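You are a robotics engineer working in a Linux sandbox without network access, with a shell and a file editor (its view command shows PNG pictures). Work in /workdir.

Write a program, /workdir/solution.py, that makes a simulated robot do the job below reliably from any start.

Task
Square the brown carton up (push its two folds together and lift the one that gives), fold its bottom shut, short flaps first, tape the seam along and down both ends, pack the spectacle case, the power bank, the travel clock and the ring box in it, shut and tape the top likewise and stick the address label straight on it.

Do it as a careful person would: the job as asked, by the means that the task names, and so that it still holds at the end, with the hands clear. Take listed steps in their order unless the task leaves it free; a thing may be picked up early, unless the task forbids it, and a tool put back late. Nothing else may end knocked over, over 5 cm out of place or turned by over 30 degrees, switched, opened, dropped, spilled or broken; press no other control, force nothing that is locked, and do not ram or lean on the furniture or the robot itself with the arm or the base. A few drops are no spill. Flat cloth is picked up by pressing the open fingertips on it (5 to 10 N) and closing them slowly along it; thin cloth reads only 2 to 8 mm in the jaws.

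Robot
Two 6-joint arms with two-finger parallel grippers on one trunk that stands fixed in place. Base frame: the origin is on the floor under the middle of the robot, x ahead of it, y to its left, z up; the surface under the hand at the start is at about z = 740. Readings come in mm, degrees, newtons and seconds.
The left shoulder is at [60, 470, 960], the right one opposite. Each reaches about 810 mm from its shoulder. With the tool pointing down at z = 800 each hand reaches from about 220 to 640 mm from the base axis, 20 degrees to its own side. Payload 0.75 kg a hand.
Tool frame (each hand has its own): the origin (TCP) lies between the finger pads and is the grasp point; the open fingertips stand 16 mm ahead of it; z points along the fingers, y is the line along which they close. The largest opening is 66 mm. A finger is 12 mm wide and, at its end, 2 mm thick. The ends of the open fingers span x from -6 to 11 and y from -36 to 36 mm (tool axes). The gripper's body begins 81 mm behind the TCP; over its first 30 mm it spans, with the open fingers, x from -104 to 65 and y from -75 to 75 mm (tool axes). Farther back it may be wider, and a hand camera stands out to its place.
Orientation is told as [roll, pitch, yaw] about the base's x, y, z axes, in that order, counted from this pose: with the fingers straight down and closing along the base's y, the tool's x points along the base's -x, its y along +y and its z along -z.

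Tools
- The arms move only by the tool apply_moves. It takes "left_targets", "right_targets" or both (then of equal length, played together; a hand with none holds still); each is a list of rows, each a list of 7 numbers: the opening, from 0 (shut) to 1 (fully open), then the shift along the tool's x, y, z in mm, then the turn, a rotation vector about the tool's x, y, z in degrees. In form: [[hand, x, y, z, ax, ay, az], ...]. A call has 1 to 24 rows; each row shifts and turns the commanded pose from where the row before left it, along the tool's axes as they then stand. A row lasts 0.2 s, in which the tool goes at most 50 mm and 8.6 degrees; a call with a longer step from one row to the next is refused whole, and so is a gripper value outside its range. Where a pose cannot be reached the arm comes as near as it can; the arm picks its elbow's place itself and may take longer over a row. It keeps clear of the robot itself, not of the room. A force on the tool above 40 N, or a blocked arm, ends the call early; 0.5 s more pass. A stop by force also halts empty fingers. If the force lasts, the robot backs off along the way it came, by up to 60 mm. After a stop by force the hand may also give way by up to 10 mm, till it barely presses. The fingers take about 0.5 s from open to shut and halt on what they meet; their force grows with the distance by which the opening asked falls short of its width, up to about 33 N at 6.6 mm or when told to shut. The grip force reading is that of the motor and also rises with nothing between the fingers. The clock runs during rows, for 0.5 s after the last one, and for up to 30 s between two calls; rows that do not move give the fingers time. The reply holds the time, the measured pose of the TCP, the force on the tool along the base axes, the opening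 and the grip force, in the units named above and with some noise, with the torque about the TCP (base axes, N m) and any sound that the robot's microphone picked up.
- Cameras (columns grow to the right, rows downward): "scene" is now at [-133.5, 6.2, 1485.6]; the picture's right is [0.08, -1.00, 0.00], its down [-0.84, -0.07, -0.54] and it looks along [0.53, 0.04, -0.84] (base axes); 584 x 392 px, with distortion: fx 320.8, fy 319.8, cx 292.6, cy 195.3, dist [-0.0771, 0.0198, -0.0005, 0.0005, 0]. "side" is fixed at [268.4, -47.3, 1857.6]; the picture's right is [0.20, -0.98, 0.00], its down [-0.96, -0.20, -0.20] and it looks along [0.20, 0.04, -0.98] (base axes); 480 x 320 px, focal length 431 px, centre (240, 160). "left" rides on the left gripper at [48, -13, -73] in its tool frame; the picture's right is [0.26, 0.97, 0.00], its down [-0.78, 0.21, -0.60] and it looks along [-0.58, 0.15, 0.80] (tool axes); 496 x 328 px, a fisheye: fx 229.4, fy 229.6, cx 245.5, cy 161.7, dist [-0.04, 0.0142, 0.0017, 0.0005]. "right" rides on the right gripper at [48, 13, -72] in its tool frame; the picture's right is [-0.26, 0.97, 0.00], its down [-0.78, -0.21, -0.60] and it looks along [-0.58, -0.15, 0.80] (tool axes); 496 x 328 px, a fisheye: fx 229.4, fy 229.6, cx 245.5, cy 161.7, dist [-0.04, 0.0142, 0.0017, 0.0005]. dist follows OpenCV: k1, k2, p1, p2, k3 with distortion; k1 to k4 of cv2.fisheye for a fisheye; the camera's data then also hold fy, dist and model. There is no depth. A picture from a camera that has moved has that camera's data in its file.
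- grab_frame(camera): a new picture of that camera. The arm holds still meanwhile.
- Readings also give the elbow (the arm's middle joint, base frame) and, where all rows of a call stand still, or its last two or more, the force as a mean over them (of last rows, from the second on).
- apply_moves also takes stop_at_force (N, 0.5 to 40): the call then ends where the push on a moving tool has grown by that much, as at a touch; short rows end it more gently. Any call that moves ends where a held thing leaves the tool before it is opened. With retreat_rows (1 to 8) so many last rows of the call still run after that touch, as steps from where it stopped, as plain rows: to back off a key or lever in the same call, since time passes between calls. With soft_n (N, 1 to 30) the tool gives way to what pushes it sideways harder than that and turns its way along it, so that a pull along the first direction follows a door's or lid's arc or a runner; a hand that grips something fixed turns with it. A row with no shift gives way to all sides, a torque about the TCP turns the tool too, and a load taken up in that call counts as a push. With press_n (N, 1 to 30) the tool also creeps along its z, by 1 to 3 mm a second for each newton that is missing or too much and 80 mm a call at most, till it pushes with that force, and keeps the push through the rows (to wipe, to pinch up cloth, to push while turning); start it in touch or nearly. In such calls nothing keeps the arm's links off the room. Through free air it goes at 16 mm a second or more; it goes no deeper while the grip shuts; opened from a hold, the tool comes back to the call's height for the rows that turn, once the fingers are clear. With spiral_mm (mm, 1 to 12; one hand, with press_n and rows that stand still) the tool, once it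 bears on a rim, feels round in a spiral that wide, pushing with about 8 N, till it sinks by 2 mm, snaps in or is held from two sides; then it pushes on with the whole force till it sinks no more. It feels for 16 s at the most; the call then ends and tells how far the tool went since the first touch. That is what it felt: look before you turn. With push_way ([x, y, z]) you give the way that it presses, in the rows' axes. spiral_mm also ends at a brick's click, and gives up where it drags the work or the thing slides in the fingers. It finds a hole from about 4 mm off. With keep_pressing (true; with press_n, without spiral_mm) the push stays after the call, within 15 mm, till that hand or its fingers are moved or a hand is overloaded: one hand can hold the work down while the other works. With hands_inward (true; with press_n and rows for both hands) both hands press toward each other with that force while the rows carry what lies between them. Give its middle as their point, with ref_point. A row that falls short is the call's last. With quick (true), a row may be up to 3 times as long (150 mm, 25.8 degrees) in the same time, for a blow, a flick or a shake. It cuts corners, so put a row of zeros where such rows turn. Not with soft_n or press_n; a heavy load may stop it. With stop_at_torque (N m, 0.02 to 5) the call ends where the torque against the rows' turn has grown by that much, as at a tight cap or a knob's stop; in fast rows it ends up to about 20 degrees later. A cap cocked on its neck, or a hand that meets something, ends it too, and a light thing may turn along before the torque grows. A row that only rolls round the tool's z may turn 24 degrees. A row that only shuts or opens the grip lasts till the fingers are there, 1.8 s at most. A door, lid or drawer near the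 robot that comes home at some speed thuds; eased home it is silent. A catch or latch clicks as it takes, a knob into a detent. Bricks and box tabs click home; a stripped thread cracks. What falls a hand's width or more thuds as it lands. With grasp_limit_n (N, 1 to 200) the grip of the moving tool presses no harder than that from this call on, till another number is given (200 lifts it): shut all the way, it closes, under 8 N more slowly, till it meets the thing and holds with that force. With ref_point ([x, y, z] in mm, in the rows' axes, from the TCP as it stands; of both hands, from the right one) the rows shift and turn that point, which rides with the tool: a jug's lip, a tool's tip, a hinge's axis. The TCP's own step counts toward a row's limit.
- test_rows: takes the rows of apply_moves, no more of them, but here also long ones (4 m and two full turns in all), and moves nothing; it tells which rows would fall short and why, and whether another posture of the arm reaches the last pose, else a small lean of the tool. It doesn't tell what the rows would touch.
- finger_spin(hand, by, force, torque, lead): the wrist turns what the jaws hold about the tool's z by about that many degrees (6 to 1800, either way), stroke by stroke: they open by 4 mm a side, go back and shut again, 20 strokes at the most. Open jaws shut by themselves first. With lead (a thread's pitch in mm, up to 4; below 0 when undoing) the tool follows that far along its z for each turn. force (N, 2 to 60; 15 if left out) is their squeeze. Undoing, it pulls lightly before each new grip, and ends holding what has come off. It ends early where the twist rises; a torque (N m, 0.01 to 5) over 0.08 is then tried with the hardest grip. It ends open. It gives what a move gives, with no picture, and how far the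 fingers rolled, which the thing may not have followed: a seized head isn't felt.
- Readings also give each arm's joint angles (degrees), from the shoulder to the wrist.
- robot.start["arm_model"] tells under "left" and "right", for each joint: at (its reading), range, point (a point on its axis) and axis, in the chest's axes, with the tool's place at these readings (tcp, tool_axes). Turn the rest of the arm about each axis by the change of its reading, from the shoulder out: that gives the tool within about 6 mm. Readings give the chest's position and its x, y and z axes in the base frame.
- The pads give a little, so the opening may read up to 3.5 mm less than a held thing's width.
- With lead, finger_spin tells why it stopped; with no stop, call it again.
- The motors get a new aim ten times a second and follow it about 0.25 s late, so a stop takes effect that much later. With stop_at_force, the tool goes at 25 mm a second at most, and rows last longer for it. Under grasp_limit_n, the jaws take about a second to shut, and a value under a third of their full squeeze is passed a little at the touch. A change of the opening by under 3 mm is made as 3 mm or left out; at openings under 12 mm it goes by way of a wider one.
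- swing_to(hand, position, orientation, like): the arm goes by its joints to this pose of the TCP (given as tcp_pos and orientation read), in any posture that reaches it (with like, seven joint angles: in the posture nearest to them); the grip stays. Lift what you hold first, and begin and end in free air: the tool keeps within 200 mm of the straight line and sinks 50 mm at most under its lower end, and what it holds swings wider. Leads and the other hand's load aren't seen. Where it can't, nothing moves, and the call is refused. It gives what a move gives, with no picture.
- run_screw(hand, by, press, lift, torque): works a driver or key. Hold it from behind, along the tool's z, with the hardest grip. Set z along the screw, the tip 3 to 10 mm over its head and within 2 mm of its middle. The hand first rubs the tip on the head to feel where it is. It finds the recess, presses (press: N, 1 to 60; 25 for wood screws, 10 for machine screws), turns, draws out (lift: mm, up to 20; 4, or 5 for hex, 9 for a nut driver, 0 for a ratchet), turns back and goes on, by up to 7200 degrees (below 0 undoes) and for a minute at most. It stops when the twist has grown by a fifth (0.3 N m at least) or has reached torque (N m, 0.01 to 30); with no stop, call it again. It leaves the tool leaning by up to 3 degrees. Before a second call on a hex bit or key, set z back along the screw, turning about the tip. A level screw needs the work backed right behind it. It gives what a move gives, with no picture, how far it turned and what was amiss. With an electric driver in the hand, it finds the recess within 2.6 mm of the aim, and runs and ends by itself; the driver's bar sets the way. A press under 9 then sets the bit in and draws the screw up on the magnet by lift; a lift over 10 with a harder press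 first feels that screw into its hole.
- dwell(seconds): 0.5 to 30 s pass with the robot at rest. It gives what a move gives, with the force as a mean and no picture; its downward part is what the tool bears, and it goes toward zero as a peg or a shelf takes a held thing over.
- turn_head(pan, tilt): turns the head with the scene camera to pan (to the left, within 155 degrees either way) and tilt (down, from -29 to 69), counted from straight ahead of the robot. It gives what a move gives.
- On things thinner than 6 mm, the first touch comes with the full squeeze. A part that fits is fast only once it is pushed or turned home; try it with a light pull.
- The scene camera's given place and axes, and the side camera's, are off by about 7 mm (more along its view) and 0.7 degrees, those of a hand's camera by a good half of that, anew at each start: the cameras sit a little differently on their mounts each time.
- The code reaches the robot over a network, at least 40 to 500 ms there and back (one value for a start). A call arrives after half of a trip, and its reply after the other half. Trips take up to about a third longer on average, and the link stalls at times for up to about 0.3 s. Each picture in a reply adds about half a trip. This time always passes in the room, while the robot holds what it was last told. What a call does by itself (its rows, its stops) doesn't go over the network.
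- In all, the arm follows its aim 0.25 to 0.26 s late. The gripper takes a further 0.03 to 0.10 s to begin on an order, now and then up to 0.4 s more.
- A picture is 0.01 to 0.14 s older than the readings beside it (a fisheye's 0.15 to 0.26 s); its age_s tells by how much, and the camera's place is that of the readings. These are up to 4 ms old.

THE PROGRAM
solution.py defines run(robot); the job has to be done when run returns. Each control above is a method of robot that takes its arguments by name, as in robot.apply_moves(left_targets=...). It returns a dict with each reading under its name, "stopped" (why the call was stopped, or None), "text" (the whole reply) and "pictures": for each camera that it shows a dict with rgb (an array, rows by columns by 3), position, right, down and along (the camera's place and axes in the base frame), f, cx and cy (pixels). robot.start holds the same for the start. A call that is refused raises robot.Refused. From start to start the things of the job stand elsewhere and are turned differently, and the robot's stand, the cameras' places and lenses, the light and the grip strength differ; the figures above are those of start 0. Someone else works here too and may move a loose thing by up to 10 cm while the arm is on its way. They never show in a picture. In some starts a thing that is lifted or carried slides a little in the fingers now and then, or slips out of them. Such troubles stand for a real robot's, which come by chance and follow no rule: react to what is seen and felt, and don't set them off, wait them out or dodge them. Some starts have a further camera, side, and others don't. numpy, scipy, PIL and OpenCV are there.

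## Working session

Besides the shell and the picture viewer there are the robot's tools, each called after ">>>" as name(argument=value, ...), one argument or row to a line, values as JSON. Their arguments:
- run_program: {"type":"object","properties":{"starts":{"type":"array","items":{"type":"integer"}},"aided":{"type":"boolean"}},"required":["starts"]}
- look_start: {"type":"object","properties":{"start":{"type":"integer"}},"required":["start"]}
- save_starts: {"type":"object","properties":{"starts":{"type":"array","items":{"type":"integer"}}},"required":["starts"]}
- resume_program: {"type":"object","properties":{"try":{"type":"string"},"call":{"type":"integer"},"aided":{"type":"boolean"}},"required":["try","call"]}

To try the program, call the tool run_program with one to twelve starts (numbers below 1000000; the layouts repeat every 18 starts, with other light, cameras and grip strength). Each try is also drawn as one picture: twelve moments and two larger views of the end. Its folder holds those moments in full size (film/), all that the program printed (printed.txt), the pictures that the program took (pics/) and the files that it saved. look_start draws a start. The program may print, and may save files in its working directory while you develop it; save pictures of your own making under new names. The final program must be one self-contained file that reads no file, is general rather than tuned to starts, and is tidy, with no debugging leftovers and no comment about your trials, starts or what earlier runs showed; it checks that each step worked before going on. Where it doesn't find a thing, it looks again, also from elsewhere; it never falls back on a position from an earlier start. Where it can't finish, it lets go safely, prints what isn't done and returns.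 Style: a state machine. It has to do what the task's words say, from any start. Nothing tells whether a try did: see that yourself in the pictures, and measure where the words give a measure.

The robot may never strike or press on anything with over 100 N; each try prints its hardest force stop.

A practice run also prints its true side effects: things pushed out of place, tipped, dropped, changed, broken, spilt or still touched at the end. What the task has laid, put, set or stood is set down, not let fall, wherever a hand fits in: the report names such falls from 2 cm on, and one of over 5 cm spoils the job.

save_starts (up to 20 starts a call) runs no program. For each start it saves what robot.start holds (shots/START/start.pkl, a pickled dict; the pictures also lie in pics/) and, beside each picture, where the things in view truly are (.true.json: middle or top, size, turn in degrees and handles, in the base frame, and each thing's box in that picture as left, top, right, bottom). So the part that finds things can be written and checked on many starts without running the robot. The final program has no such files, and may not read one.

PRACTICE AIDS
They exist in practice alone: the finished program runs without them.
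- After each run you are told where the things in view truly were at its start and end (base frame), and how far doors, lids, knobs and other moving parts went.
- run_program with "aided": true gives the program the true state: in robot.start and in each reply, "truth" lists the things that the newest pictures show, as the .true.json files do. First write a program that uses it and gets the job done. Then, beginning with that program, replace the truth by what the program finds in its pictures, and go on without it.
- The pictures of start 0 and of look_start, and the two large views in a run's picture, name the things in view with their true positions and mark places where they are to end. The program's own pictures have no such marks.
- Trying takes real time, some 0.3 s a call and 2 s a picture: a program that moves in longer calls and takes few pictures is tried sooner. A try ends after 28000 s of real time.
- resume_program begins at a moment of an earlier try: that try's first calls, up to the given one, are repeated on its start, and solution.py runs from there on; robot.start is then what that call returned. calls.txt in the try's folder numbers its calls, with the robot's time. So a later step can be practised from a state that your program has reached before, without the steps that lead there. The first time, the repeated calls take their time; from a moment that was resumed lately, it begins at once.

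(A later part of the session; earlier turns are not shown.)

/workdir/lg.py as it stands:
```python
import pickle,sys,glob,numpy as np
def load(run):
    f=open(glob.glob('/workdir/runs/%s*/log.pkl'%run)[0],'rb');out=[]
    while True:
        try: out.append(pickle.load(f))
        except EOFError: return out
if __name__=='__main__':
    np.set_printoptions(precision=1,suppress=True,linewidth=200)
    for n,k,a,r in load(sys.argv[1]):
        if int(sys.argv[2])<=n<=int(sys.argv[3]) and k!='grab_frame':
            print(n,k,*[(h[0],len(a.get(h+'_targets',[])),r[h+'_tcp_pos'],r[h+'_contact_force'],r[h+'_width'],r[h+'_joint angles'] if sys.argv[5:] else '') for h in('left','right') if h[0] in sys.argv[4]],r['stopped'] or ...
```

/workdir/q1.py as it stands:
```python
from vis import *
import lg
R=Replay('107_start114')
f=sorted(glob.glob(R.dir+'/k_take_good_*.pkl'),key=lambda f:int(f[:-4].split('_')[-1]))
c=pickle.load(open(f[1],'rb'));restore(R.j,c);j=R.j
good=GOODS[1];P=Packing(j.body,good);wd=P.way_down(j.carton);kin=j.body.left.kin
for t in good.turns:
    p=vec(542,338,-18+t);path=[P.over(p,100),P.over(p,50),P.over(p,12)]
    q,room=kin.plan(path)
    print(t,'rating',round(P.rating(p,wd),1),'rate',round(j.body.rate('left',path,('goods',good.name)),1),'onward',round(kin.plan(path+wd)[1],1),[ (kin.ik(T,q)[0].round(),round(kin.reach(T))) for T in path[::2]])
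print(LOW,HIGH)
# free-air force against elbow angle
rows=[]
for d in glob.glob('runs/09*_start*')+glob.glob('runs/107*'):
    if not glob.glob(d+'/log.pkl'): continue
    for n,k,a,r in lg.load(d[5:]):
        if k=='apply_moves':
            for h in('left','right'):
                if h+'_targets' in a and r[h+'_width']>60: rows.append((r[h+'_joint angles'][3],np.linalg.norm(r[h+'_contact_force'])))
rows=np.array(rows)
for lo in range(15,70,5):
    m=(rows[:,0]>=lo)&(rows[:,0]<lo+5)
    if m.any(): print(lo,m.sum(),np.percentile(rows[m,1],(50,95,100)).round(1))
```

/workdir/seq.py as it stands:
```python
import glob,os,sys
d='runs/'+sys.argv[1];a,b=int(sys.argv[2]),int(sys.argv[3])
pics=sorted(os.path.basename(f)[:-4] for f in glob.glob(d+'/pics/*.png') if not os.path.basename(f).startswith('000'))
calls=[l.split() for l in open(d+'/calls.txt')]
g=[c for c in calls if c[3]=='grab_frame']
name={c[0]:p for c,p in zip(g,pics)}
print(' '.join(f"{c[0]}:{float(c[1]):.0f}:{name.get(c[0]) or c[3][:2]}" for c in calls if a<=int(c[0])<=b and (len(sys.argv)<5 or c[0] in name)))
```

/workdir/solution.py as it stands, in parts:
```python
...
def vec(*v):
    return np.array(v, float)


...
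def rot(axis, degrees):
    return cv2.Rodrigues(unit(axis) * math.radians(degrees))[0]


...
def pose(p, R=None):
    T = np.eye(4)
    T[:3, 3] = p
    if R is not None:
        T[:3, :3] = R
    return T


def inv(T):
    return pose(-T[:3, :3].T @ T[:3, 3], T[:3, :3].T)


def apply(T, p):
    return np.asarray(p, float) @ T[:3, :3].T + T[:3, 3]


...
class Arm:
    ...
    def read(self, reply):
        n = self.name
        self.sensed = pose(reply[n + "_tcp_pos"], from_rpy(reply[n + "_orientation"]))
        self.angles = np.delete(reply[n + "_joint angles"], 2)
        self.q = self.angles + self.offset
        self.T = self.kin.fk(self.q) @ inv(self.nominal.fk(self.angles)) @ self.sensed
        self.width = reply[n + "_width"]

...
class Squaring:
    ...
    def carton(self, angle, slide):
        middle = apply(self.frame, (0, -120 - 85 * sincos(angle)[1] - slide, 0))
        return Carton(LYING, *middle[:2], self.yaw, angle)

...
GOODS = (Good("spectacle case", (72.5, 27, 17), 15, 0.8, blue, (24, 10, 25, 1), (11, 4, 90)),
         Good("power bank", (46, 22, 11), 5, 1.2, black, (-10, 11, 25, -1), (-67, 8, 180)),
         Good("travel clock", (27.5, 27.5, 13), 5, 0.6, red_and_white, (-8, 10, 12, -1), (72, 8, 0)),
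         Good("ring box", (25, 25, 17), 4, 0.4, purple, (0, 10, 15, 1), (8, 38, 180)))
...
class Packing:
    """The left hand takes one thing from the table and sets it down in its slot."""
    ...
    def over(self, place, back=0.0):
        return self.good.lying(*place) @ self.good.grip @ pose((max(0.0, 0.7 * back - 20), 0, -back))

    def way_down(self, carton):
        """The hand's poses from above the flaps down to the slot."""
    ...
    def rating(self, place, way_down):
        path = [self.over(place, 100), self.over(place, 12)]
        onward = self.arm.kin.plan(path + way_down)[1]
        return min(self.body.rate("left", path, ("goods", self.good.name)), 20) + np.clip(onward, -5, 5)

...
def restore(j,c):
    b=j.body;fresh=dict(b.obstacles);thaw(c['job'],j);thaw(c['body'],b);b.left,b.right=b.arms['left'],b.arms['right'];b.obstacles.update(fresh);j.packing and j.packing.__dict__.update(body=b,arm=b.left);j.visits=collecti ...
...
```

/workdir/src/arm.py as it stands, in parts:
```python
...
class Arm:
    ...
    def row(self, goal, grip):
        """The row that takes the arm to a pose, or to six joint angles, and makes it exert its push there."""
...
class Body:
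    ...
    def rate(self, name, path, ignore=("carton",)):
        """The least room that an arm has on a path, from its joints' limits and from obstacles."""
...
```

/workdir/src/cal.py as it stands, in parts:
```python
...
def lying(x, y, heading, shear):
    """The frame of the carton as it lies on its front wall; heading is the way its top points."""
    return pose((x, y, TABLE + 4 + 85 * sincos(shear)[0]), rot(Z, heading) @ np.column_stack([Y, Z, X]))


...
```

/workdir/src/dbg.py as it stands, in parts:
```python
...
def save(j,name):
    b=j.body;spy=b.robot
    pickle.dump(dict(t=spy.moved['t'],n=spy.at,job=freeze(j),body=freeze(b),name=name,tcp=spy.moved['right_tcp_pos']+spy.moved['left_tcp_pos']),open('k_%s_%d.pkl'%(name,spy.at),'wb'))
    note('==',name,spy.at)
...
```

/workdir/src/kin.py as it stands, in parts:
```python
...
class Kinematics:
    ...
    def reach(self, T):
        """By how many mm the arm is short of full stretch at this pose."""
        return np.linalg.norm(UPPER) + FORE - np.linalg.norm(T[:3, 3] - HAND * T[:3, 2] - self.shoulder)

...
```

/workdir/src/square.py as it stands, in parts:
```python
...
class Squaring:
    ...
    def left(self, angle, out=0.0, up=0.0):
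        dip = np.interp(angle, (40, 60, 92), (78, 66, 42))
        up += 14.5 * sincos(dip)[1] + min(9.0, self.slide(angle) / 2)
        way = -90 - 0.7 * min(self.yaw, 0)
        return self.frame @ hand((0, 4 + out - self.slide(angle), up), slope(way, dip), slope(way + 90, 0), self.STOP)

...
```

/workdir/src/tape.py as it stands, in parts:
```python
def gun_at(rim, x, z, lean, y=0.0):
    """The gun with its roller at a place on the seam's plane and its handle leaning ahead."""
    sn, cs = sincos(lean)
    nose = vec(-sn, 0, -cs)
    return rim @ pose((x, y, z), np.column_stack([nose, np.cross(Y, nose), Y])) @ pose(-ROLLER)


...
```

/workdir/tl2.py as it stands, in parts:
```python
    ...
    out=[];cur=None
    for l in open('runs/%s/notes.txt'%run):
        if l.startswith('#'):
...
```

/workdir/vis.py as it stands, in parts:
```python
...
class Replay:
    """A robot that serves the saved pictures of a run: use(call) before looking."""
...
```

```bash
cd /workdir && sed -n 103,140p src/tape.py; python3 lg.py 107_start114 228 250 r j | cut -c1-175; python3 - <<'E'
from PIL import Image
d='runs/106_start114/pics/'
W=Image.new('RGB',(1240,330))
W.paste(Image.open(d+'305_scene.png').convert('RGB').crop((240,130,440,290)).resize((370,296),Image.LANCZOS),(0,0))
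W.paste(Image.open(d+'390_scene.png').convert('RGB').crop((240,130,440,290)).resize((370,296),Image.LANCZOS),(372,0))
W.paste(Image.open(d+'527_right.png').convert('RGB'),(744,0))
W.save('v/f.png')
E
```

```text
            x, z = x + min(behind, 12), z + 5 * (self.pried() > 0.8)
            self.roll((x, z, 5), speed=20, rest=2)
        raise Failed("the roller did not get over the edge")

    def tape(self):
        """Up the far end, along the seam, down the near end, where the blade cuts the tape off."""
        body = self.body
        body.heard.clear()
        first, last = self.lean(-1, range(-40, -24, 3)), self.lean(1, range(62, 52, -3))
        self.hold()
        self.roll((-148, -52, first), speed=40)
        self.roll((-137, -52, first), speed=15)
        self.wall(-1, [(z, first) for z in (-52, -38, -22, -4)])
        self.climb(first)
        self.roll((-20, 13, 8), push=(0.5, -10))
        self.step_aside()
        self.roll((120, 13, 12), push=(0, -10), rest=2)
        self.roll((121, 13, 25), speed=15)
        self.roll((130, 10, 45), (134, 1, last), (132, -7, last), speed=20)
        self.wall(1, [(z, last) for z in (-8, -22, -38, -52)] + [(-52, lean) for lean in (50, 43, 39, 36)])
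        self.roll((165, -52, 30))
        self.roll((182, -30, 17), self.COURSE[-1])
        body.left.push = np.zeros(3)
        body.move(left=[self.beside(0), self.beside(45)], speed=50)


SEAM = [(x, 0, 2) for x in range(-105, 106, 21)]


def shows_tape(picture, rim, points):
    """Whether the card is redder at these points of the seam than to both sides of them."""
    pixels = np.array([picture.project(apply(rim, np.add(points, y * Y))) for y in (0, -50, 50)])
    red = sample(tint(picture)[..., 0], pixels)
    shown = np.all([picture.shows(row) for row in pixels], 0)
    return shown.sum() > 1 and (red[0] - red[1:].mean(0))[shown].min() > 0.08


def is_taped(body, carton):
228 apply_moves ('r', 19, [387.0, -96.7, 1133.8], [10.0, 9.3, 11.0], 21.6, [51.5, 4.7, 0.0, 77.3, -7.4, 62.9, -2.5]) 
229 apply_moves ('r', 0, [385.8, -96.7, 1133.8], [6.7, 7.6, 5.8], 21.6, [51.5, 4.6, 0.0, 77.5, -7.5, 62.8, -2.4]) 
230 apply_moves ('r', 0, [385.7, -96.7, 1133.8], [7.5, 7.0, 5.9], 21.6, [51.6, 4.5, 0.0, 77.6, -7.5, 62.8, -2.4]) 
231 apply_moves ('r', 0, [385.6, -96.8, 1133.8], [5.5, 5.1, 5.5], 21.6, [51.6, 4.5, 0.0, 77.6, -7.5, 62.8, -2.4]) 
232 apply_moves ('r', 0, [385.4, -96.8, 1133.8], [5.6, 6.3, 4.1], 21.6, [51.6, 4.5, 0.0, 77.6, -7.5, 62.8, -2.4]) 
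233 apply_moves ('r', 24, [271.8, -11.0, 1134.3], [-1.9, -13.2, -5.8], 21.6, [73.6, 9.4, 0.0, 71.5, -23.2, 69.6, 19.2]) 
234 apply_moves ('r', 4, [262.4, -4.0, 1134.3], [0.3, 0.0, 0.3], 21.6, [75.1, 10.4, 0.0, 70.2, -23.8, 70.5, 20.9]) 
235 apply_moves ('r', 16, [224.8, 23.9, 1129.0], [-0.2, -17.3, -13.5], 21.6, [84.9, 17.6, 0.0, 63.3, -38.0, 78.8, 25.3]) 
236 apply_moves ('r', 24, [158.0, 72.4, 1086.4], [1.8, -9.0, -5.1], 21.6, [97.8, 37.1, 0.0, 47.9, -58.9, 93.6, 24.0]) 
237 apply_moves ('r', 15, [130.6, 90.5, 1047.8], [-7.6, 24.5, -1.3], 21.6, [101.7, 47.6, 0.0, 41.4, -67.7, 98.2, 22.2]) 
238 apply_moves ('r', 4, [131.2, 91.7, 1044.1], [-1.3, -1.8, -4.8], 21.8, [101.6, 49.4, 0.0, 39.1, -68.3, 99.4, 21.0]) 
239 apply_moves ('r', 3, [138.5, 91.2, 1039.3], [-5.3, 14.2, -3.9], 22.4, [100.9, 49.3, 0.0, 40.3, -68.3, 98.9, 22.0]) 
240 apply_moves ('r', 5, [140.7, 88.3, 1041.7], [-5.1, 7.2, -6.6], 22.7, [100.7, 47.8, 0.0, 42.6, -68.0, 98.2, 22.7]) 
241 apply_moves ('r', 4, [141.4, 86.2, 1039.2], [-9.3, 21.2, -1.3], 22.7, [100.7, 46.6, 0.0, 45.1, -67.7, 97.3, 24.5]) 
242 apply_moves ('r', 7, [141.5, 85.4, 1021.0], [-6.4, 12.0, -4.5], 22.7, [100.7, 46.5, 0.0, 48.6, -67.1, 95.8, 27.8]) 
243 apply_moves ('r', 6, [141.1, 84.6, 1009.4], [-5.6, -0.4, -5.7], 22.7, [100.7, 46.7, 0.0, 50.6, -67.1, 95.0, 29.6]) 
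244 apply_moves ('r', 12, [167.6, 68.1, 1033.7], [-3.5, -1.4, -8.3], 22.7, [96.8, 36.5, 0.0, 59.0, -58.7, 88.1, 32.6]) 
245 apply_moves ('r', 9, [182.1, 56.1, 1046.6], [-7.3, 20.1, -1.2], 22.7, [94.1, 30.1, 0.0, 64.5, -53.7, 83.0, 33.8]) 
246 apply_moves ('r', 5, [175.0, 60.9, 1055.4], [-1.9, 13.8, -3.2], 22.7, [92.4, 26.6, 0.0, 64.6, -44.4, 78.2, 35.2]) 
247 apply_moves ('r', 21, [222.4, 26.4, 1161.6], [0.1, 0.7, -11.3], 22.1, [80.8, 16.2, 0.0, 56.5, -24.3, 79.3, 23.6]) 
248 apply_moves ('r', 0, [222.7, 26.0, 1162.6], [-0.9, 1.9, -10.5], 22.1, [80.7, 16.1, 0.0, 56.4, -24.2, 79.3, 23.6]) 
249 apply_moves ('r', 0, [222.7, 25.6, 1165.4], [0.7, 5.9, -6.2], 22.1, [80.7, 15.9, 0.0, 56.1, -24.2, 79.4, 23.6]) 
250 apply_moves ('r', 0, [222.8, 25.2, 1166.3], [0.7, 5.2, -5.6], 22.1, [80.7, 15.9, 0.0, 56.1, -24.2, 79.4, 23.6]) 
```

View /workdir/v/f.png

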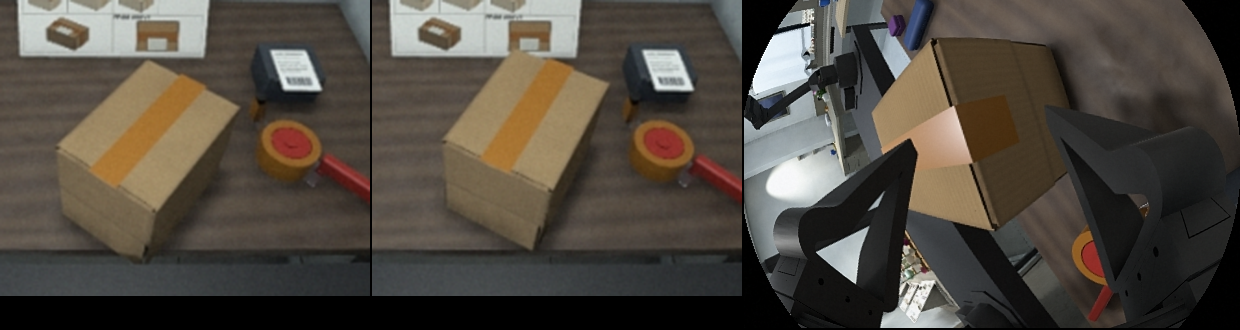

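```bash
cd /workdir; cat > probe.py <<'E'
def run(robot):
    s = robot.start
    print(s["stopped"], *[(k, s[k]) for k in s if k.split("_", 1)[-1] in ("tcp_pos", "contact_force", "width", "joint angles")])
E
cp probe.py solution.py; sed -n 236,256p runs/106_start114/calls.txt | awk '{printf "%s:%s ",$1,$2}'; sed -n 226,250p runs/107_start114/calls.txt | awk '{printf "%s:%s ",$1,$2}'
```

```text
236:532.0 237:536.0 238:541.4 239:542.4 240:544.0 241:545.6 242:551.1 243:552.5 244:556.3 245:561.7 246:565.3 247:566.7 248:568.6 249:570.8 250:573.8 251:575.2 252:580.6 253:582.6 254:586.8 255:592.2 256:597.6 226:518.4 227:520.2 228:524.6 229:530.1 230:531.1 231:532.6 232:534.2 233:539.6 234:541.0 235:544.8 236:550.3 237:553.9 238:555.3 239:556.5 240:558.1 241:559.5 242:561.5 243:563.2 244:566.2 245:568.6 246:570.2 247:575.0 248:577.0 249:582.4 250:584.0 
```

>>> resume_program(
  try="106_start114",
  call=243,
)

```text
start 114: the program ran to its end; ended at 552 s after 0 calls; force stops 0; side effects: parcel back bottom is still touched; parcel gun is still touched; picture: runs/108_start114/film.png
truly, at the start (base frame, mm): spectacle case middle [370.0, 235.0, 757.0], turned -2.0 degrees; brown carton inside top [400.0, 45.0, 828.0], turned -90.0 degrees; power bank middle [542.0, 338.0, 751.0], turned -18.0 degrees; travel clock middle [447.0, 411.0, 753.0], turned -180.0 degrees; ring box middle [301.0, 352.0, 757.0], turned -109.0 degrees; address label middle [605.0, -410.0, 815.0], turned -90.0 degrees; brown carton back bottom flap middle [351.0, -125.0, 752.0], turned to 0.0 degrees (shut 90.0, open 0.0); brown carton front bottom flap middle [351.0, 45.0, 742.0], turned to 0.0 degrees (shut 90.0, open 0.0); brown carton back wall middle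 [445.0, -125.0, 752.0], turned to 178.0 degrees (shut 90.0, open 0.0); brown carton left bottom flap middle [355.0, 80.0, 749.0], turned to 0.0 degrees (shut 90.0, open 0.0); brown carton left wall middle [445.0, 80.0, 749.0], turned to 2.0 degrees (shut 90.0, open 0.0); brown carton back top flap middle [539.0, -125.0, 752.0], turned to 0.0 degrees (shut 90.0, open 0.0); brown carton front top flap middle [539.0, 45.0, 742.0], turned to 0.0 degrees (shut 90.0, open 0.0); brown carton left top flap middle [535.0, 80.0, 749.0], turned to 0.0 degrees (shut 90.0, open 0.0); red tape gun middle [411.0, -396.0, 769.0], turned 45.0 degrees
truly, at the end (base frame, mm): brown carton middle [305.0, -155.0, 876.0], turned -38.0 degrees; spectacle case middle [369.0, 239.0, 757.0], turned 1.0 degrees; brown carton inside top [358.0, -87.0, 921.0], turned -38.0 degrees; power bank middle [542.0, 338.0, 751.0], turned -18.0 degrees; travel clock middle [447.0, 411.0, 753.0], turned -180.0 degrees; ring box middle [301.0, 352.0, 757.0], turned -109.0 degrees; address label middle [605.0, -410.0, 815.0], turned -90.0 degrees; brown carton back bottom flap middle [385.0, -52.0, 927.0], turned to 90.3 degrees (shut 90.0, open 0.0); red tape gun middle [292.0, -34.0, 1089.0], turned -42.0 degrees; brown carton back wall middle [411.0, -18.0, 876.0], turned to 90.1 degrees (shut 90.0, open 0.0); brown carton left bottom flap middle [296.0, -38.0, 923.0], turned to 90.0 degrees (shut 90.0, open 0.0); brown carton front bottom flap middle [331.0, -121.0, 927.0], turned to 90.2 degrees (shut 90.0, open 0.0); brown carton left wall middle [262.0, -12.0, 876.0], turned to 89.9 degrees (shut 90.0, open 0.0); brown carton right bottom flap middle [420.0, -135.0, 923.0], turned to 90.0 degrees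 (shut 90.0, open 0.0); brown carton back top flap middle [411.0, -19.0, 783.0], turned to 0.6 degrees (shut 90.0, open 0.0); brown carton left top flap middle [262.0, -12.0, 786.0], turned to -0.0 degrees (shut 90.0, open 0.0)
truly, parts that move: brown carton back bottom flap turns from 90 (shut) to 0 (open) degrees: 0 at the start, 0 to 90.4 on the way, 90.3 at the end; brown carton front bottom flap turns from 90 (shut) to 0 (open) degrees: 0 at the start, 0 to 90.4 on the way, 90.2 at the end; brown carton back wall turns from 90 (shut) to 0 (open) degrees: 178 at the start, 45 to 178 on the way, 90.1 at the end; brown carton left bottom flap turns from 90 (shut) to 0 (open) degrees: 0 at the start, -0.7 to 147.4 on the way, 90 at the end; brown carton left wall turns from 90 (shut) to 0 (open) degrees: 2 at the start, 2 to 135 on the way, 89.9 at the end; brown carton back top flap turns from 90 (shut) to 0 (open) degrees: 0 at the start, -0.5 to 1.4 on the way, 0.6 at the end; brown carton front top flap turns from 90 (shut) to 0 (open) degrees: 0 at the start, -0.5 to 2.1 on the way, 0.8 at the end; brown carton left top flap turns from 90 (shut) to 0 (open) degrees: 0 at the start, 0 to 0 on the way, -0 at the end
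None ('left_tcp_pos', [368.7, -4.8, 944.9]) ('left_contact_force', [-0.2, 0.1, 6.3]) ('left_width', 66.1) ('left_joint angles', [50.0, 37.4, 0.0, 58.9, 20.9, 74.1, 105.6]) ('right_tcp_pos', [267.9, -8.2, 1134.9]) ('right_contact_force', [1.6, 2.7, 6.0]) ('right_width', 21.6) ('right_joint angles', [74.6, 9.7, 0.0, 71.2, -24.5, 69.9, 20.8])
```

>>> resume_program(
  try="106_start114",
  call=247,
)

```text
start 114: the program ran to its end; ended at 567 s after 0 calls; force stops 0; side effects: parcel back bottom is still touched; parcel gun is still touched; picture: runs/109_start114/film.png
truly, at the start (base frame, mm): spectacle case middle [370.0, 235.0, 757.0], turned -2.0 degrees; brown carton inside top [400.0, 45.0, 828.0], turned -90.0 degrees; power bank middle [542.0, 338.0, 751.0], turned -18.0 degrees; travel clock middle [447.0, 411.0, 753.0], turned -180.0 degrees; ring box middle [301.0, 352.0, 757.0], turned -109.0 degrees; address label middle [605.0, -410.0, 815.0], turned -90.0 degrees; brown carton back bottom flap middle [351.0, -125.0, 752.0], turned to 0.0 degrees (shut 90.0, open 0.0); brown carton front bottom flap middle [351.0, 45.0, 742.0], turned to 0.0 degrees (shut 90.0, open 0.0); brown carton back wall middle [445.0, -125.0, 752.0], turned to 178.0 degrees (shut 90.0, open 0.0); brown carton left bottom flap middle [355.0, 80.0, 749.0], turned to 0.0 degrees (shut 90.0, open 0.0); brown carton left wall middle [445.0, 80.0, 749.0], turned to 2.0 degrees (shut 90.0, open 0.0); brown carton back top flap middle [539.0, -125.0, 752.0], turned to 0.0 degrees (shut 90.0, open 0.0); brown carton front top flap middle [539.0, 45.0, 742.0], turned to 0.0 degrees (shut 90.0, open 0.0); brown carton left top flap middle [535.0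, 80.0, 749.0], turned to 0.0 degrees (shut 90.0, open 0.0); red tape gun middle [411.0, -396.0, 769.0], turned 45.0 degrees
truly, at the end (base frame, mm): brown carton middle [305.0, -155.0, 876.0], turned -38.0 degrees; spectacle case middle [369.0, 239.0, 757.0], turned 1.0 degrees; brown carton inside top [358.0, -87.0, 921.0], turned -38.0 degrees; power bank middle [542.0, 338.0, 751.0], turned -18.0 degrees; travel clock middle [447.0, 411.0, 753.0], turned -180.0 degrees; ring box middle [301.0, 352.0, 757.0], turned -109.0 degrees; address label middle [605.0, -410.0, 815.0], turned -90.0 degrees; brown carton back bottom flap middle [385.0, -52.0, 927.0], turned to 90.2 degrees (shut 90.0, open 0.0); red tape gun middle [190.0, 46.0, 1044.0], turned -38.0 degrees; brown carton back wall middle [412.0, -18.0, 876.0], turned to 90.0 degrees (shut 90.0, open 0.0); brown carton left bottom flap middle [296.0, -38.0, 923.0], turned to 90.0 degrees (shut 90.0, open 0.0); brown carton front bottom flap middle [331.0, -121.0, 927.0], turned to 90.2 degrees (shut 90.0, open 0.0); brown carton left wall middle [262.0, -12.0, 876.0], turned to 90.0 degrees (shut 90.0, open 0.0); brown carton left top flap middle [262.0, -12.0, 786.0], turned to -0.0 degrees (shut 90.0, open 0.0); brown carton front top flap middle [305.0, -155.0, 783.0], turned to 0.7 degrees (shut 90.0, open 0.0)
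truly, parts that move: brown carton back bottom flap turns from 90 (shut) to 0 (open) degrees: 0 at the start, 0 to 90.3 on the way, 90.2 at the end; brown carton front bottom flap turns from 90 (shut) to 0 (open) degrees: 0 at the start, 0 to 90.2 on the way, 90.2 at the end; brown carton back wall turns from 90 (shut) to 0 (open) degrees: 178 at the start, 90 to 178 on the way, 90 at the end; brown carton left bottom flap turns from 90 (shut) to 0 (open) degrees: 0 at the start, 0 to 90 on the way, 90 at the end; brown carton left wall turns from 90 (shut) to 0 (open) degrees: 2 at the start, 2 to 90 on the way, 90 at the end; brown carton back top flap turns from 90 (shut) to 0 (open) degrees: 0 at the start, 0 to 0 on the way, 0 at the end; brown carton front top flap turns from 90 (shut) to 0 (open) degrees: 0 at the start, 0 to 0.7 on the way, 0.7 at the end; brown carton left top flap turns from 90 (shut) to 0 (open) degrees: 0 at the start, 0 to 0 on the way, -0 at the end
None ('left_tcp_pos', [368.5, -4.5, 944.9]) ('left_contact_force', [-0.4, 1.6, 4.9]) ('left_width', 66.1) ('left_joint angles', [49.9, 37.2, 0.0, 59.4, 21.2, 73.8, 105.5]) ('right_tcp_pos', [142.8, 86.9, 1050.3]) ('right_contact_force', [-1.7, 2.7, 2.2]) ('right_width', 21.8) ('right_joint angles', [100.8, 47.6, 0.0, 42.6, -70.1, 98.6, 20.4])
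```

>>> resume_program(
  try="106_start114",
  call=249,
)

```text
start 114: the program ran to its end; ended at 571 s after 0 calls; force stops 0; side effects: parcel gun is still touched; picture: runs/110_start114/film.png
truly, at the start (base frame, mm): spectacle case middle [370.0, 235.0, 757.0], turned -2.0 degrees; brown carton inside top [400.0, 45.0, 828.0], turned -90.0 degrees; power bank middle [542.0, 338.0, 751.0], turned -18.0 degrees; travel clock middle [447.0, 411.0, 753.0], turned -180.0 degrees; ring box middle [301.0, 352.0, 757.0], turned -109.0 degrees; address label middle [605.0, -410.0, 815.0], turned -90.0 degrees; brown carton back bottom flap middle [351.0, -125.0, 752.0], turned to 0.0 degrees (shut 90.0, open 0.0); brown carton front bottom flap middle [351.0, 45.0, 742.0], turned to 0.0 degrees (shut 90.0, open 0.0); brown carton back wall middle [445.0, -125.0, 752.0], turned to 178.0 degrees (shut 90.0, open 0.0); brown carton left bottom flap middle [355.0, 80.0, 749.0], turned to 0.0 degrees (shut 90.0, open 0.0); brown carton left wall middle [445.0, 80.0, 749.0], turned to 2.0 degrees (shut 90.0, open 0.0); brown carton back top flap middle [539.0, -125.0, 752.0], turned to 0.0 degrees (shut 90.0, open 0.0); brown carton front top flap middle [539.0, 45.0, 742.0], turned to 0.0 degrees (shut 90.0, open 0.0); brown carton left top flap middle [535.0, 80.0, 749.0], turned to 0.0 degrees (shut 90.0, open 0.0); red tape gun middle [411.0, -396.0, 769.0], turned 45.0 degrees
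truly, at the end (base frame, mm): brown carton middle [305.0, -155.0, 876.0], turned -38.0 degrees; spectacle case middle [369.0, 239.0, 757.0], turned 1.0 degrees; brown carton inside top [358.0, -87.0, 921.0], turned -38.0 degrees; power bank middle [542.0, 338.0, 751.0], turned -18.0 degrees; travel clock middle [447.0, 411.0, 753.0], turned -180.0 degrees; ring box middle [301.0, 352.0, 757.0], turned -109.0 degrees; address label middle [605.0, -410.0, 815.0], turned -90.0 degrees; brown carton back bottom flap middle [385.0, -52.0, 927.0], turned to 90.2 degrees (shut 90.0, open 0.0); red tape gun middle [192.0, 51.0, 1057.0], turned -36.0 degrees; brown carton left bottom flap middle [296.0, -38.0, 923.0], turned to 90.0 degrees (shut 90.0, open 0.0); brown carton back wall middle [411.0, -18.0, 876.0], turned to 90.0 degrees (shut 90.0, open 0.0); brown carton front bottom flap middle [331.0, -121.0, 927.0], turned to 90.2 degrees (shut 90.0, open 0.0); brown carton left wall middle [262.0, -12.0, 876.0], turned to 90.0 degrees (shut 90.0, open 0.0); brown carton left top flap middle [262.0, -12.0, 787.0], turned to -0.0 degrees (shut 90.0, open 0.0); brown carton front top flap middle [305.0, -155.0, 783.0], turned to 0.8 degrees (shut 90.0, open 0.0)
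truly, parts that move: brown carton back bottom flap turns from 90 (shut) to 0 (open) degrees: 0 at the start, 0 to 90.3 on the way, 90.2 at the end; brown carton front bottom flap turns from 90 (shut) to 0 (open) degrees: 0 at the start, 0 to 90.2 on the way, 90.2 at the end; brown carton back wall turns from 90 (shut) to 0 (open) degrees: 178 at the start, 90 to 178 on the way, 90 at the end; brown carton left bottom flap turns from 90 (shut) to 0 (open) degrees: 0 at the start, 0 to 90 on the way, 90 at the end; brown carton left wall turns from 90 (shut) to 0 (open) degrees: 2 at the start, 2 to 90 on the way, 90 at the end; brown carton back top flap turns from 90 (shut) to 0 (open) degrees: 0 at the start, 0 to 0 on the way, 0 at the end; brown carton front top flap turns from 90 (shut) to 0 (open) degrees: 0 at the start, 0 to 0.8 on the way, 0.8 at the end; brown carton left top flap turns from 90 (shut) to 0 (open) degrees: 0 at the start, 0 to 0 on the way, -0 at the end
None ('left_tcp_pos', [384.3, -23.4, 994.8]) ('left_contact_force', [8.9, -9.7, 3.2]) ('left_width', 66.1) ('left_joint angles', [49.9, 36.6, 0.0, 52.1, 21.4, 73.8, 105.8]) ('right_tcp_pos', [144.7, 91.1, 1070.6]) ('right_contact_force', [-3.9, 17.4, 4.1]) ('right_width', 21.8) ('right_joint angles', [100.4, 44.3, 0.0, 43.2, -68.1, 95.4, 25.9])
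```

```bash
cd /workdir && cp sol_102.py solution.py; sed -n 1,7p src/tape.py; grep -n "ROLLER =" src/gun.py; cat > q2.py <<'E'
from vis import *
import re
rim=pose((358,-87,926),rot(Z,142))
for mid,lean in(((292,-34,1089),12),((190,46,1044),62)):
    G=gun_at(np.eye(4),0,0,lean); m=apply(inv(rim),vec(*mid))
    print(lean,'middle',m.round(),'roller',(m-apply(G,vec(91.5,12.9,0))).round(1))
R=Replay('107_start114');c=pickle.load(open(glob.glob(R.dir+'/k_tape_*.pkl')[0],'rb'));restore(R.j,c);print(R.j.carton.rim.round(2))
for d in sorted(glob.glob('runs/099_*')+glob.glob('runs/107_*')):
    t=open(d+'/notes.txt').read()
    for m in re.finditer(r'#\d+ \[120 +13 +12\] (\[.*?\]).*\n.*\n#\d+ \[132 +-7 +(\d+)\] (\[.*?\]) (\S+).*\n#\d+ (\[.*?\]) (\[.*?\]) (\S+).*\n#\d+ (\[.*?\]) (\[.*?\]) (\S+).*\n#\d+ (\[.*?\]) (\[.*?\]) (\S+)',t):
        g=[re.sub(r'\s+',' ',x) for x in m.groups()];print(d[-9:],g[0],g[1],g[2],g[3],'|',g[5],g[6],'|',g[8],g[9],'|',g[11],g[12])
E
python3 q2.py
```

```text
def gun_at(rim, x, z, lean, y=0.0):
    """The gun with its roller at a place on the seam's plane and its handle leaning ahead."""
    sn, cs = sincos(lean)
    nose = vec(-sn, 0, -cs)
    return rim @ pose((x, y, z), np.column_stack([nose, np.cross(Y, nose), Y])) @ pose(-ROLLER)


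8:ROLLER = vec(232, -31, 0)
12 middle [ 85.  -1. 163.] roller [98.4 -1.1 16.4]
62 middle [214.  -1. 118.] roller [110.8  -1.4  13.3]
[[ -0.8  -0.6   0.  360.6]
 [  0.6  -0.8   0.  -87.8]
 [  0.    0.    1.  926.5]
 [  0.    0.    0.    1. ]]
9_start72 [115 21] 62 [138 -11] 0.2 | [137 -9] 0.2 | [131 -7] 0.8 | [126 -3] 1.6
9_start72 [112 21] 62 [135 -11] 0.0 | [134 -11] 0.2 | [126 -9] 1.2 | [124 -1] 1.6
9_start73 [120 15] 62 [135 -7] 0.0 | [134 -7] 0.0 | [124 -9] 1.1 | [122 -3] 1.1
9_start73 [127 4] 62 [133 -8] 0.0 | [131 -8] 0.0 | [124 -9] 0.5 | [121 -10] 1.1
9_start74 [115 16] 62 [134 -7] 0.0 | [133 -7] 0.0 | [127 -8] 0.5 | [122 -6] 1.3
9_start74 [125 8] 62 [132 -8] 0.0 | [131 -8] 0.0 | [125 -10] 0.3 | [120 -8] 1.3
9_start75 [122 14] 62 [135 -10] 0.0 | [135 -10] 0.0 | [127 -10] 0.6 | [123 -7] 1.2
9_start75 [124 8] 62 [133 -7] 0.0 | [132 -6] 0.0 | [126 -11] 0.4 | [120 -7] 1.3
9_start76 [125 11] 62 [135 -10] 0.0 | [133 -9] 0.0 | [125 -9] 0.9 | [122 -3] 1.2
9_start76 [126 7] 62 [133 -6] 0.0 | [132 -9] 0.0 | [123 -10] 1.2 | [122 0] 1.2
9_start77 [127 7] 62 [135 -8] 0.0 | [134 -10] 0.0 | [129 -10] 0.4 | [124 -6] 1.0
9_start77 [123 7] 62 [132 -8] 0.0 | [131 -7] 0.0 | [123 -11] 0.4 | [120 -9] 1.2
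9_start81 [118 15] 62 [136 -8] 0.0 | [135 -8] 0.0 | [127 -6] 0.6 | [123 -5] 1.2
9_start81 [126 4] 62 [134 -8] 0.0 | [131 -8] 0.0 | [126 -8] 0.3 | [121 -8] 0.6
9_start83 [126 7] 62 [133 -13] 0.0 | [133 -10] 0.0 | [124 -12] 0.7 | [122 -6] 1.1
9_start83 [123 7] 62 [132 -10] 0.0 | [130 -6] 0.0 | [121 -10] 0.9 | [119 -5] 1.1
9_start84 [113 16] 62 [134 -7] 0.2 | [132 -7] 0.2 | [122 -8] 1.6 | [117 0] 2.2
9_start84 [125 9] 62 [133 -10] 0.0 | [131 -8] 0.0 | [121 -11] 1.2 | [119 -2] 1.7
9_start85 [115 14] 62 [133 -9] 0.0 | [132 -8] 0.0 | [123 -10] 1.2 | [118 -2] 1.4
9_start85 [126 5] 62 [132 -9] 0.0 | [130 -8] 0.0 | [123 -10] 0.7 | [119 -5] 1.4
9_start87 [116 15] 62 [136 -7] 0.0 | [135 -6] 0.0 | [127 -8] 0.8 | [124 -6] 1.2
9_start87 [128 5] 62 [133 -10] 0.0 | [132 -9] 0.0 | [127 -10] 0.4 | [122 -7] 1.0
9_start88 [121 16] 62 [136 -8] 0.0 | [135 -9] 0.0 | [129 -7] 0.7 | [123 -3] 1.3
9_start88 [127 7] 62 [135 -7] 0.0 | [132 -5] 0.0 | [125 -9] 0.7 | [120 -4] 1.3
_start114 [120 15] 62 [137 -2] 0.0 | [135 -3] 0.2 | [129 -7] 0.8 | [126 -6] 1.1
start5003 [118 14] 62 [136 -12] 0.0 | [135 -13] 0.0 | [128 -8] 0.6 | [124 -6] 1.0
start5003 [126 7] 62 [133 -9] 0.0 | [133 -9] 0.0 | [125 -9] 0.6 | [123 -6] 1.0
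```

```bash
cd /workdir; ls shots | tr '\n' ' '; cat > q3.py <<'E'
from vis import *
import json
R=Replay('107_start114')
f=sorted(glob.glob(R.dir+'/k_take_good_*.pkl'),key=lambda f:int(f[:-4].split('_')[-1]))
c=pickle.load(open(f[0],'rb'));restore(R.j,c);j=R.j;body=j.body
def layout(s):
    out={}
    for f in glob.glob(f'shots/{s}/**/*.true.json',recursive=True):
        t=json.load(open(f));t=t if isinstance(t,list) else [v for v in t.values() if isinstance(v,list)][0]
        for e in t:
            if e['name'] in [g.name for g in GOODS]: out[e['name']]=vec(*e['middle'][:2],[v for k,v in e.items() if 'turn' in k or 'yaw' in k][0])
    return out
if __name__=='__main__':
  for s in range(18):
    L=layout(s);row=[]
    for g in GOODS: body.obstacles[g.name]=g.lying(*L[g.name]),g.half
    for g in GOODS:
        P=Packing(body,g);wd=P.way_down(j.carton)
        p=max((L[g.name]+(0,0,t) for t in g.turns),key=lambda p:P.rating(p,wd))
        path=[P.over(p,100),P.over(p,12)]
        row.append('%5.0f/%3.0f'%(body.rate('left',path,('goods',g.name)),min(body.left.kin.reach(T) for T in path)))
        del body.obstacles[g.name]
    print(s,*row)
E
python3 q3.py; grep -n "def travel" -A42 src/arm.py | cut -d- -f2-; sed -n 282,296p src/arm.py
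```

```text
0 1 10 11 12 13 14 15 16 17 2 3 4 5 6 7 8 9 222:    def travel(self, rate=50.0, grip=None, settle=0, **paths):
        """Takes the named arms to where their paths begin, in postures that suit the whole paths."""
        ends = {}
        for n, path in paths.items():
            arm, path = self.arms[n], path if isinstance(path, list) else [path]
            ends[n] = path[0] if path[0].ndim == 1 else arm.kin.plan(path, arm.q_goal)[0]
            arm.trim[:] = 0
        flips = [n for n, q in ends.items() if q[4] * self.arms[n].q_goal[4] < 0]
        self.steer({n: np.r_[PARK, self.arms[n].q_goal[3:]] for n in flips}, rate, grip)
        for n in flips:
            self.swing(n, np.r_[PARK, ends[n][3:]])
        self.steer(ends, rate, grip)
        if settle:
            self.settle(*paths, within=settle)

    def steer(self, ends, rate, grip):
        """Takes arms to these joints round the obstacles."""
        routes = [self.route(self.arms[n], q) for n, q in ends.items()]
        for leg in zip(*routes):
            self.joints(dict(zip(ends, leg)), rate, grip)

    def route(self, arm, end):
        """The shortest of some joint paths by two waypoints that keeps off the obstacles."""
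        start, checked = arm.q_goal, {}
        tips = [(arm.kin.fk(q), self.clearance(arm, q)) for q in (start, end)]

        def waypoints(q):
            lifted = [arm.kin.lifted(q, up, back) for up in (50, 110, 200) for back in (0, 90)]
            return [q] + lifted + [np.r_[PARK, q[3:]]]

        def spare(a, b):
            key = a.tobytes() + b.tobytes()
            if key not in checked:
                stages = np.linspace(a, b, 2 + int(np.abs((a - b) * vec(3, 3, 2, 1, 1, 1)).max() / 8))
                checked[key] = min(self.clearance(arm, q) + 6 - min(
                    38, *(free + 0.25 * distance(T, arm.kin.fk(q)) for T, free in tips)) for q in stages)
            return checked[key]

        ways = [(a, b, end) for a in waypoints(start) for b in waypoints(end)]
        ways.sort(key=lambda w: sum(np.abs((a - b) * vec(2, 2, 1.6, 1, 1, 1)).max() + 10 * (a != b).any()
                                    for a, b in zip((start,) + w, w)))
        for way in ways:
            if all(spare(a, b) >= 0 for a, b in ((start, way[0]), way[1:], way[:2])):
        points = np.vstack([apply(T, np.vstack([HAND_POINTS, *arm.held])), forearm, behind_elbow])
        gaps = [gap(points, *box).min() for key, box in self.obstacles.items() if key not in ignore]
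        return min(gaps + [points[:, 2].min() - floor])

    def joints(self, ends, rate=50.0, grip=None):
        """Turns all joints evenly to these angles."""
        sweep = max(np.abs((q - self.arms[n].q_goal) * vec(2, 2, 1.6, 1, 1, 1)).max() for n, q in ends.items())
        turn = max(np.abs(q - self.arms[n].q_goal).sum() for n, q in ends.items())
        if sweep < 1:
            return
        shares = np.linspace(0, 1, int(math.ceil(max(sweep * 1.3, turn * 0.9) / rate / TICK)) + 2)[1:]
        steps = {}
        for n, q in ends.items():
            arm = self.arms[n]
            stages = [arm.q_goal + s * (q - arm.q_goal) for s in shares]Traceback (most recent call last):
  File "/workdir/q3.py", line 15, in <module>
    L=layout(s);row=[]
  File "/workdir/q3.py", line 11, in layout
    if e['name'] in [g.name for g in GOODS]: out[e['name']]=vec(*e['middle'][:2],[v for k,v in e.items() if 'turn' in k or 'yaw' in k][0])
                                                                 ~^^^^^^^^^^
KeyError: 'middle'
```

```bash
cd /workdir && f=$(find shots/6 -name "*scene*.true.json" | head -1); python3 -c "
import json,sys
t=json.load(open('$f'));t=t if isinstance(t,list) else [v for v in t.values() if isinstance(v,list)][0]
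print([e for e in t if e['name']=='power bank'])"
```

```text
[{'name': 'power bank', 'centre': [542.0, 338.0, 751.0], 'size': [92.0, 44.0, 22.0], 'yaw': -18.0, 'tilt': 0, 'foot_top_z': [740.0, 762.0], 'box': [157, 220, 181, 244]}]
```

```bash
cd /workdir && sed -i "s/e\['middle'\]/e['centre']/" q3.py && python3 q3.py
```

```text
0    28/314    22/ 88    24/268    28/ 79
1    21/267    23/115    24/227    28/262
2    28/267    23/153    22/ 79    28/122
3    28/192    23/107    24/240    28/142
4    18/307    23/190    24/284    25/ 96
5    28/228    17/ 62    24/214    18/ 59
6    21/267    -1/  6    24/162    28/311
7    21/267    23/ 92    24/208    28/248
8    19/ 46    23/157    24/195    24/ 92
9    26/291    23/233    20/323    26/324
10    28/202    23/ 90    23/340    23/314
11    26/246    23/ 85    24/221    28/123
12    10/311    23/148    24/110    23/ 87
13     4/310    10/125    24/319    25/100
14    21/267    23/ 98    24/318    21/123
15    25/251    23/110    24/305    18/ 61
16    15/284    15/ 51    24/132    28/183
17    21/267    23/249    24/343    21/ 53
```

```bash
cd /workdir && sed -n 1,75p src/job.py; sed -n '/^def see_gun/,/def take/p' src/gun.py; sed -n 1,16p src/gun.py; cat src/main.py
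```

```text
# ---- The state machine ----

class Job:
    """Each state is a method that does one step, checks it and names the next state."""

    # The state to go on with when one has gone wrong and the hands are empty.
    GO_ON_WITH = {"tape": "take_gun", "lay_gun": "take_gun", "check_tape": "take_gun", "stow": "take_good",
                  "lay_label": "smooth_label"}
    # Where a state needs the carton, and how exactly, in the steps of Carton.off.
    PLACES = {"fold_short": (BENCH, 1), "fold_long": (BENCH, 2), "take_gun": (BENCH, 1.3), "flip": (BENCH, 1.7),
              "take_good": (PACKING, 3), "peel_label": (BENCH, 3)}

    def __init__(self, robot):
        self.body = Body(robot)
        self.gun = Gun(self.body)
        self.carton = self.found = self.packing = self.labelling = self.waiting = None
        self.taped, self.unpacked, self.outcomes = False, list(GOODS), []
        self.visits, self.mishaps = collections.Counter(), collections.Counter()
        self.shifts = self.alarms = 0
        self.undone = ["square the carton up", "fold the bottom shut", "tape the bottom",
                       *("pack the " + good.name for good in GOODS), "fold the top shut", "tape the top",
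                       "stick the label on straight"]

    def may_try(self, state):
        return state is not None and self.mishaps[state] < 4 and self.visits[state] < 12

    def enter(self, state):
        """This state, or first the one that brings the carton to where this one needs it."""
        if state in self.PLACES and self.misplaced(state) and self.shifts < 5:
            self.waiting, state = state, "shift"
        self.shifts = self.shifts + 1 if state == "shift" else 0
        self.visits[state] += 1
        return state

    def misplaced(self, state):
        place, slack = self.PLACES[state]
        return self.carton.off(place) > slack

    def done(self, step):
        """Ticks a step off; the next one has all its tries before it."""
        step = step.format("bottom" if self.carton.stance == INVERTED else "top")
        if step in self.undone:
            self.undone.remove(step)
            self.visits.clear()
            self.mishaps.clear()

    def note_carton(self, carton):
        self.carton, self.body.obstacles["carton"] = carton, carton.bounds()

    def find(self, *guesses, **doubts):
        """Takes the hands away and looks for the carton."""
        body, guesses = self.body, guesses or [self.carton]
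        body.obstacles["carton"], middle = guesses[0].bounds(), guesses[0].middle
        body.withdraw()
        lookouts = [(vec(middle[0] + x, middle[1] + y, 1230), middle) for x, y in ((-80, 260), (40, 120))]
        self.note_carton(body.seek("carton", lambda view: see_carton(body, view, guesses, **doubts), "left", lookouts))
        self.outcomes = []
        return self.carton

    def confirm(self, *outcomes, within=14):
        """Makes sure that the carton has stayed put while the hands came; outcomes are how a mishap may leave it.

        The arms hide a part of it, so each alarm in a row widens the tolerance.
        """
        seen = see_carton(self.body, self.body.look("scene"), [self.carton], least=0.25)
        if seen is None or distance(seen.frame, self.carton.frame) > within + 5 * self.alarms:
            self.alarms += 1
            self.note_carton(seen or self.carton)
            raise Failed("the carton seems to have been moved")
        self.outcomes, self.alarms = outcomes, 0

    def move_carton(self, frames, end, result, least_room=-math.inf):
        """Carries the carton through these frames, unless the hands would have too little room."""
        paths, room = plan_carry(self.body, frames, end)
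        if room < least_room:
def see_gun(body, picture, guess=None):
    """Where the tape gun lies, as the middle of its handle and the way to its nose, or None."""
    views = gun_views(body, picture)
    if guess is None:
        red_parts = [(np.eye(4), vec(64, 11, 1))] + prism(pose((127, 27, 0)), 36, 1, 3)
        guess = locate(views[1][:2], red_parts, TABLE + 45, range(0, 360, 6), PLAN[..., 1] < 150)[:3]
    reaches = (8, 5, 3, 3) if picture.camera == "scene" else (24, 12, 6, 3)
    fit = Fit(lambda x: (placed(gun_lying(*x), GUN), None), views, guess, (10, 10, 5), reaches)
    return fit.x if fit.share > 0.33 else None


class Gun:
    """The right hand takes the tape gun by its handle and puts it back where it lay."""

    TILT = 45

    def __init__(self, body):
        self.body, self.arm = body, body.right
        self.home, self.taken, self.away = None, False, False

    @staticmethod
    def grip(tilt):
        return hand((45, 0, 2), slope(0, 90 - tilt), -Y, (0, 0, 0))

    def hold(self, grasp):
        self.arm.grasp = grasp
        self.arm.carry(4, apply(grasp, (105, 8, 0)), [apply(grasp, part) for part in GUN_PARTS], apply(grasp, ROLLER))

    def holds(self):
        return self.taken and self.arm.grip == 0 and 18 < self.arm.width < 29

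    def check(self):
        if not self.holds():
            raise Failed("the tape gun is not in the hand")

    def droop(self):
        """Looks how the gun sits in the jaws and tells by how many degrees its nose has sunk there."""
        self.check()
        self.hold(see_held(self.body, self.arm, gun_views, GUN, inv(self.grip(57))))
        return math.degrees(math.acos(-self.arm.grasp[2, 2])) - self.TILT

    def off_wall(self, T):
        """The shift that gives the hand at this pose some room from the wall behind it."""
        q = self.arm.kin.plan([T])[0]
        return max(0.0, 18 - self.body.clearance(self.arm, q, set(self.body.obstacles) - {"wall"}, 0)) * Y

    def grasp(self, place, tilt):
        """Shuts the jaws on the handle, looking on the way; tells where the gun lies."""
        body, grip = self.body, gun_lying(*place) @ self.grip(tilt)
        body.travel(grip={"right": 1}, right=[shifted(grip, 90 * Z), grip])
        for height, limit in ((90, 25), (45, 10)):
            body.move(right=shifted(grip, height * Z), speed=60)
            seen = see_gun(body, body.look("right"), place)
            if seen is None or np.linalg.norm(seen - place) > limit:
                raise Failed("the tape gun was moved")
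            place, grip = seen, gun_lying(*seen) @ self.grip(tilt)
        body.move(right=grip, speed=30, settle=1.5)
        if not 18 < body.jaws("right", 0, 6) < 27:
            raise Failed("the hand missed the tape gun")
        return place

    def let_go(self):
        self.arm.carry()
        self.body.jaws("right", 0, 3)
        self.body.jaws("right", 0.8, 4)
        self.taken = False
        self.body.move(right=shifted(self.arm.goal, 90 * Z), speed=60)

    def take(self):
# ---- Taping ----

# The gun as boxes, x from the handle's middle to its nose: the handle, the roll of tape and the roll's hub.
GUN = ([(np.eye(4), vec(66, *half)) for half in ((11, 9), (9, 13), (5, 15))] + prism(pose((127, 27, 0)), 54, 25)
       + prism(pose((127, 27, 24.5)), 38, 1))
GUN_PARTS = [vec((-64, 0, 0), (64, 0, 0)).repeat(8, 0) + 16 * np.tile(CORNERS, (2, 1)),
             vec(127, 27, 0) + CORNERS * (50, 50, 27), vec(210, -20, 0) + CORNERS * (34, 24, 29)]
ROLLER = vec(232, -31, 0)


def gun_views(body, picture):
    """The handle with the orange roll, and the red handle with the roll's hub."""
    red, yellow, _ = against_card(body, picture)
    return [(picture, ramp(red + yellow, -0.05, 0.25), *range(11)),
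            (picture, ramp(red, 0.3, 0.55), 0, 1, 2, *range(11, 19))]

def run(robot):
    """Runs the states until the job is done or one of them has gone wrong too often."""
    job, state, troubled = Job(robot), "start", False
    while job.may_try(state):
        try:
            if troubled:
                state, troubled = job.recover(state), False
            state = job.enter(state)
            state = getattr(job, state)()
        except Exception as trouble:
            print("%s: %s" % (state, trouble))
            job.mishaps[state] += 1
            troubled = True
    try:
        job.leave()
    except Exception as trouble:
        print("while letting go: %s" % trouble)
    print("not done: " + ", ".join(job.undone) if job.undone else "all done")
```

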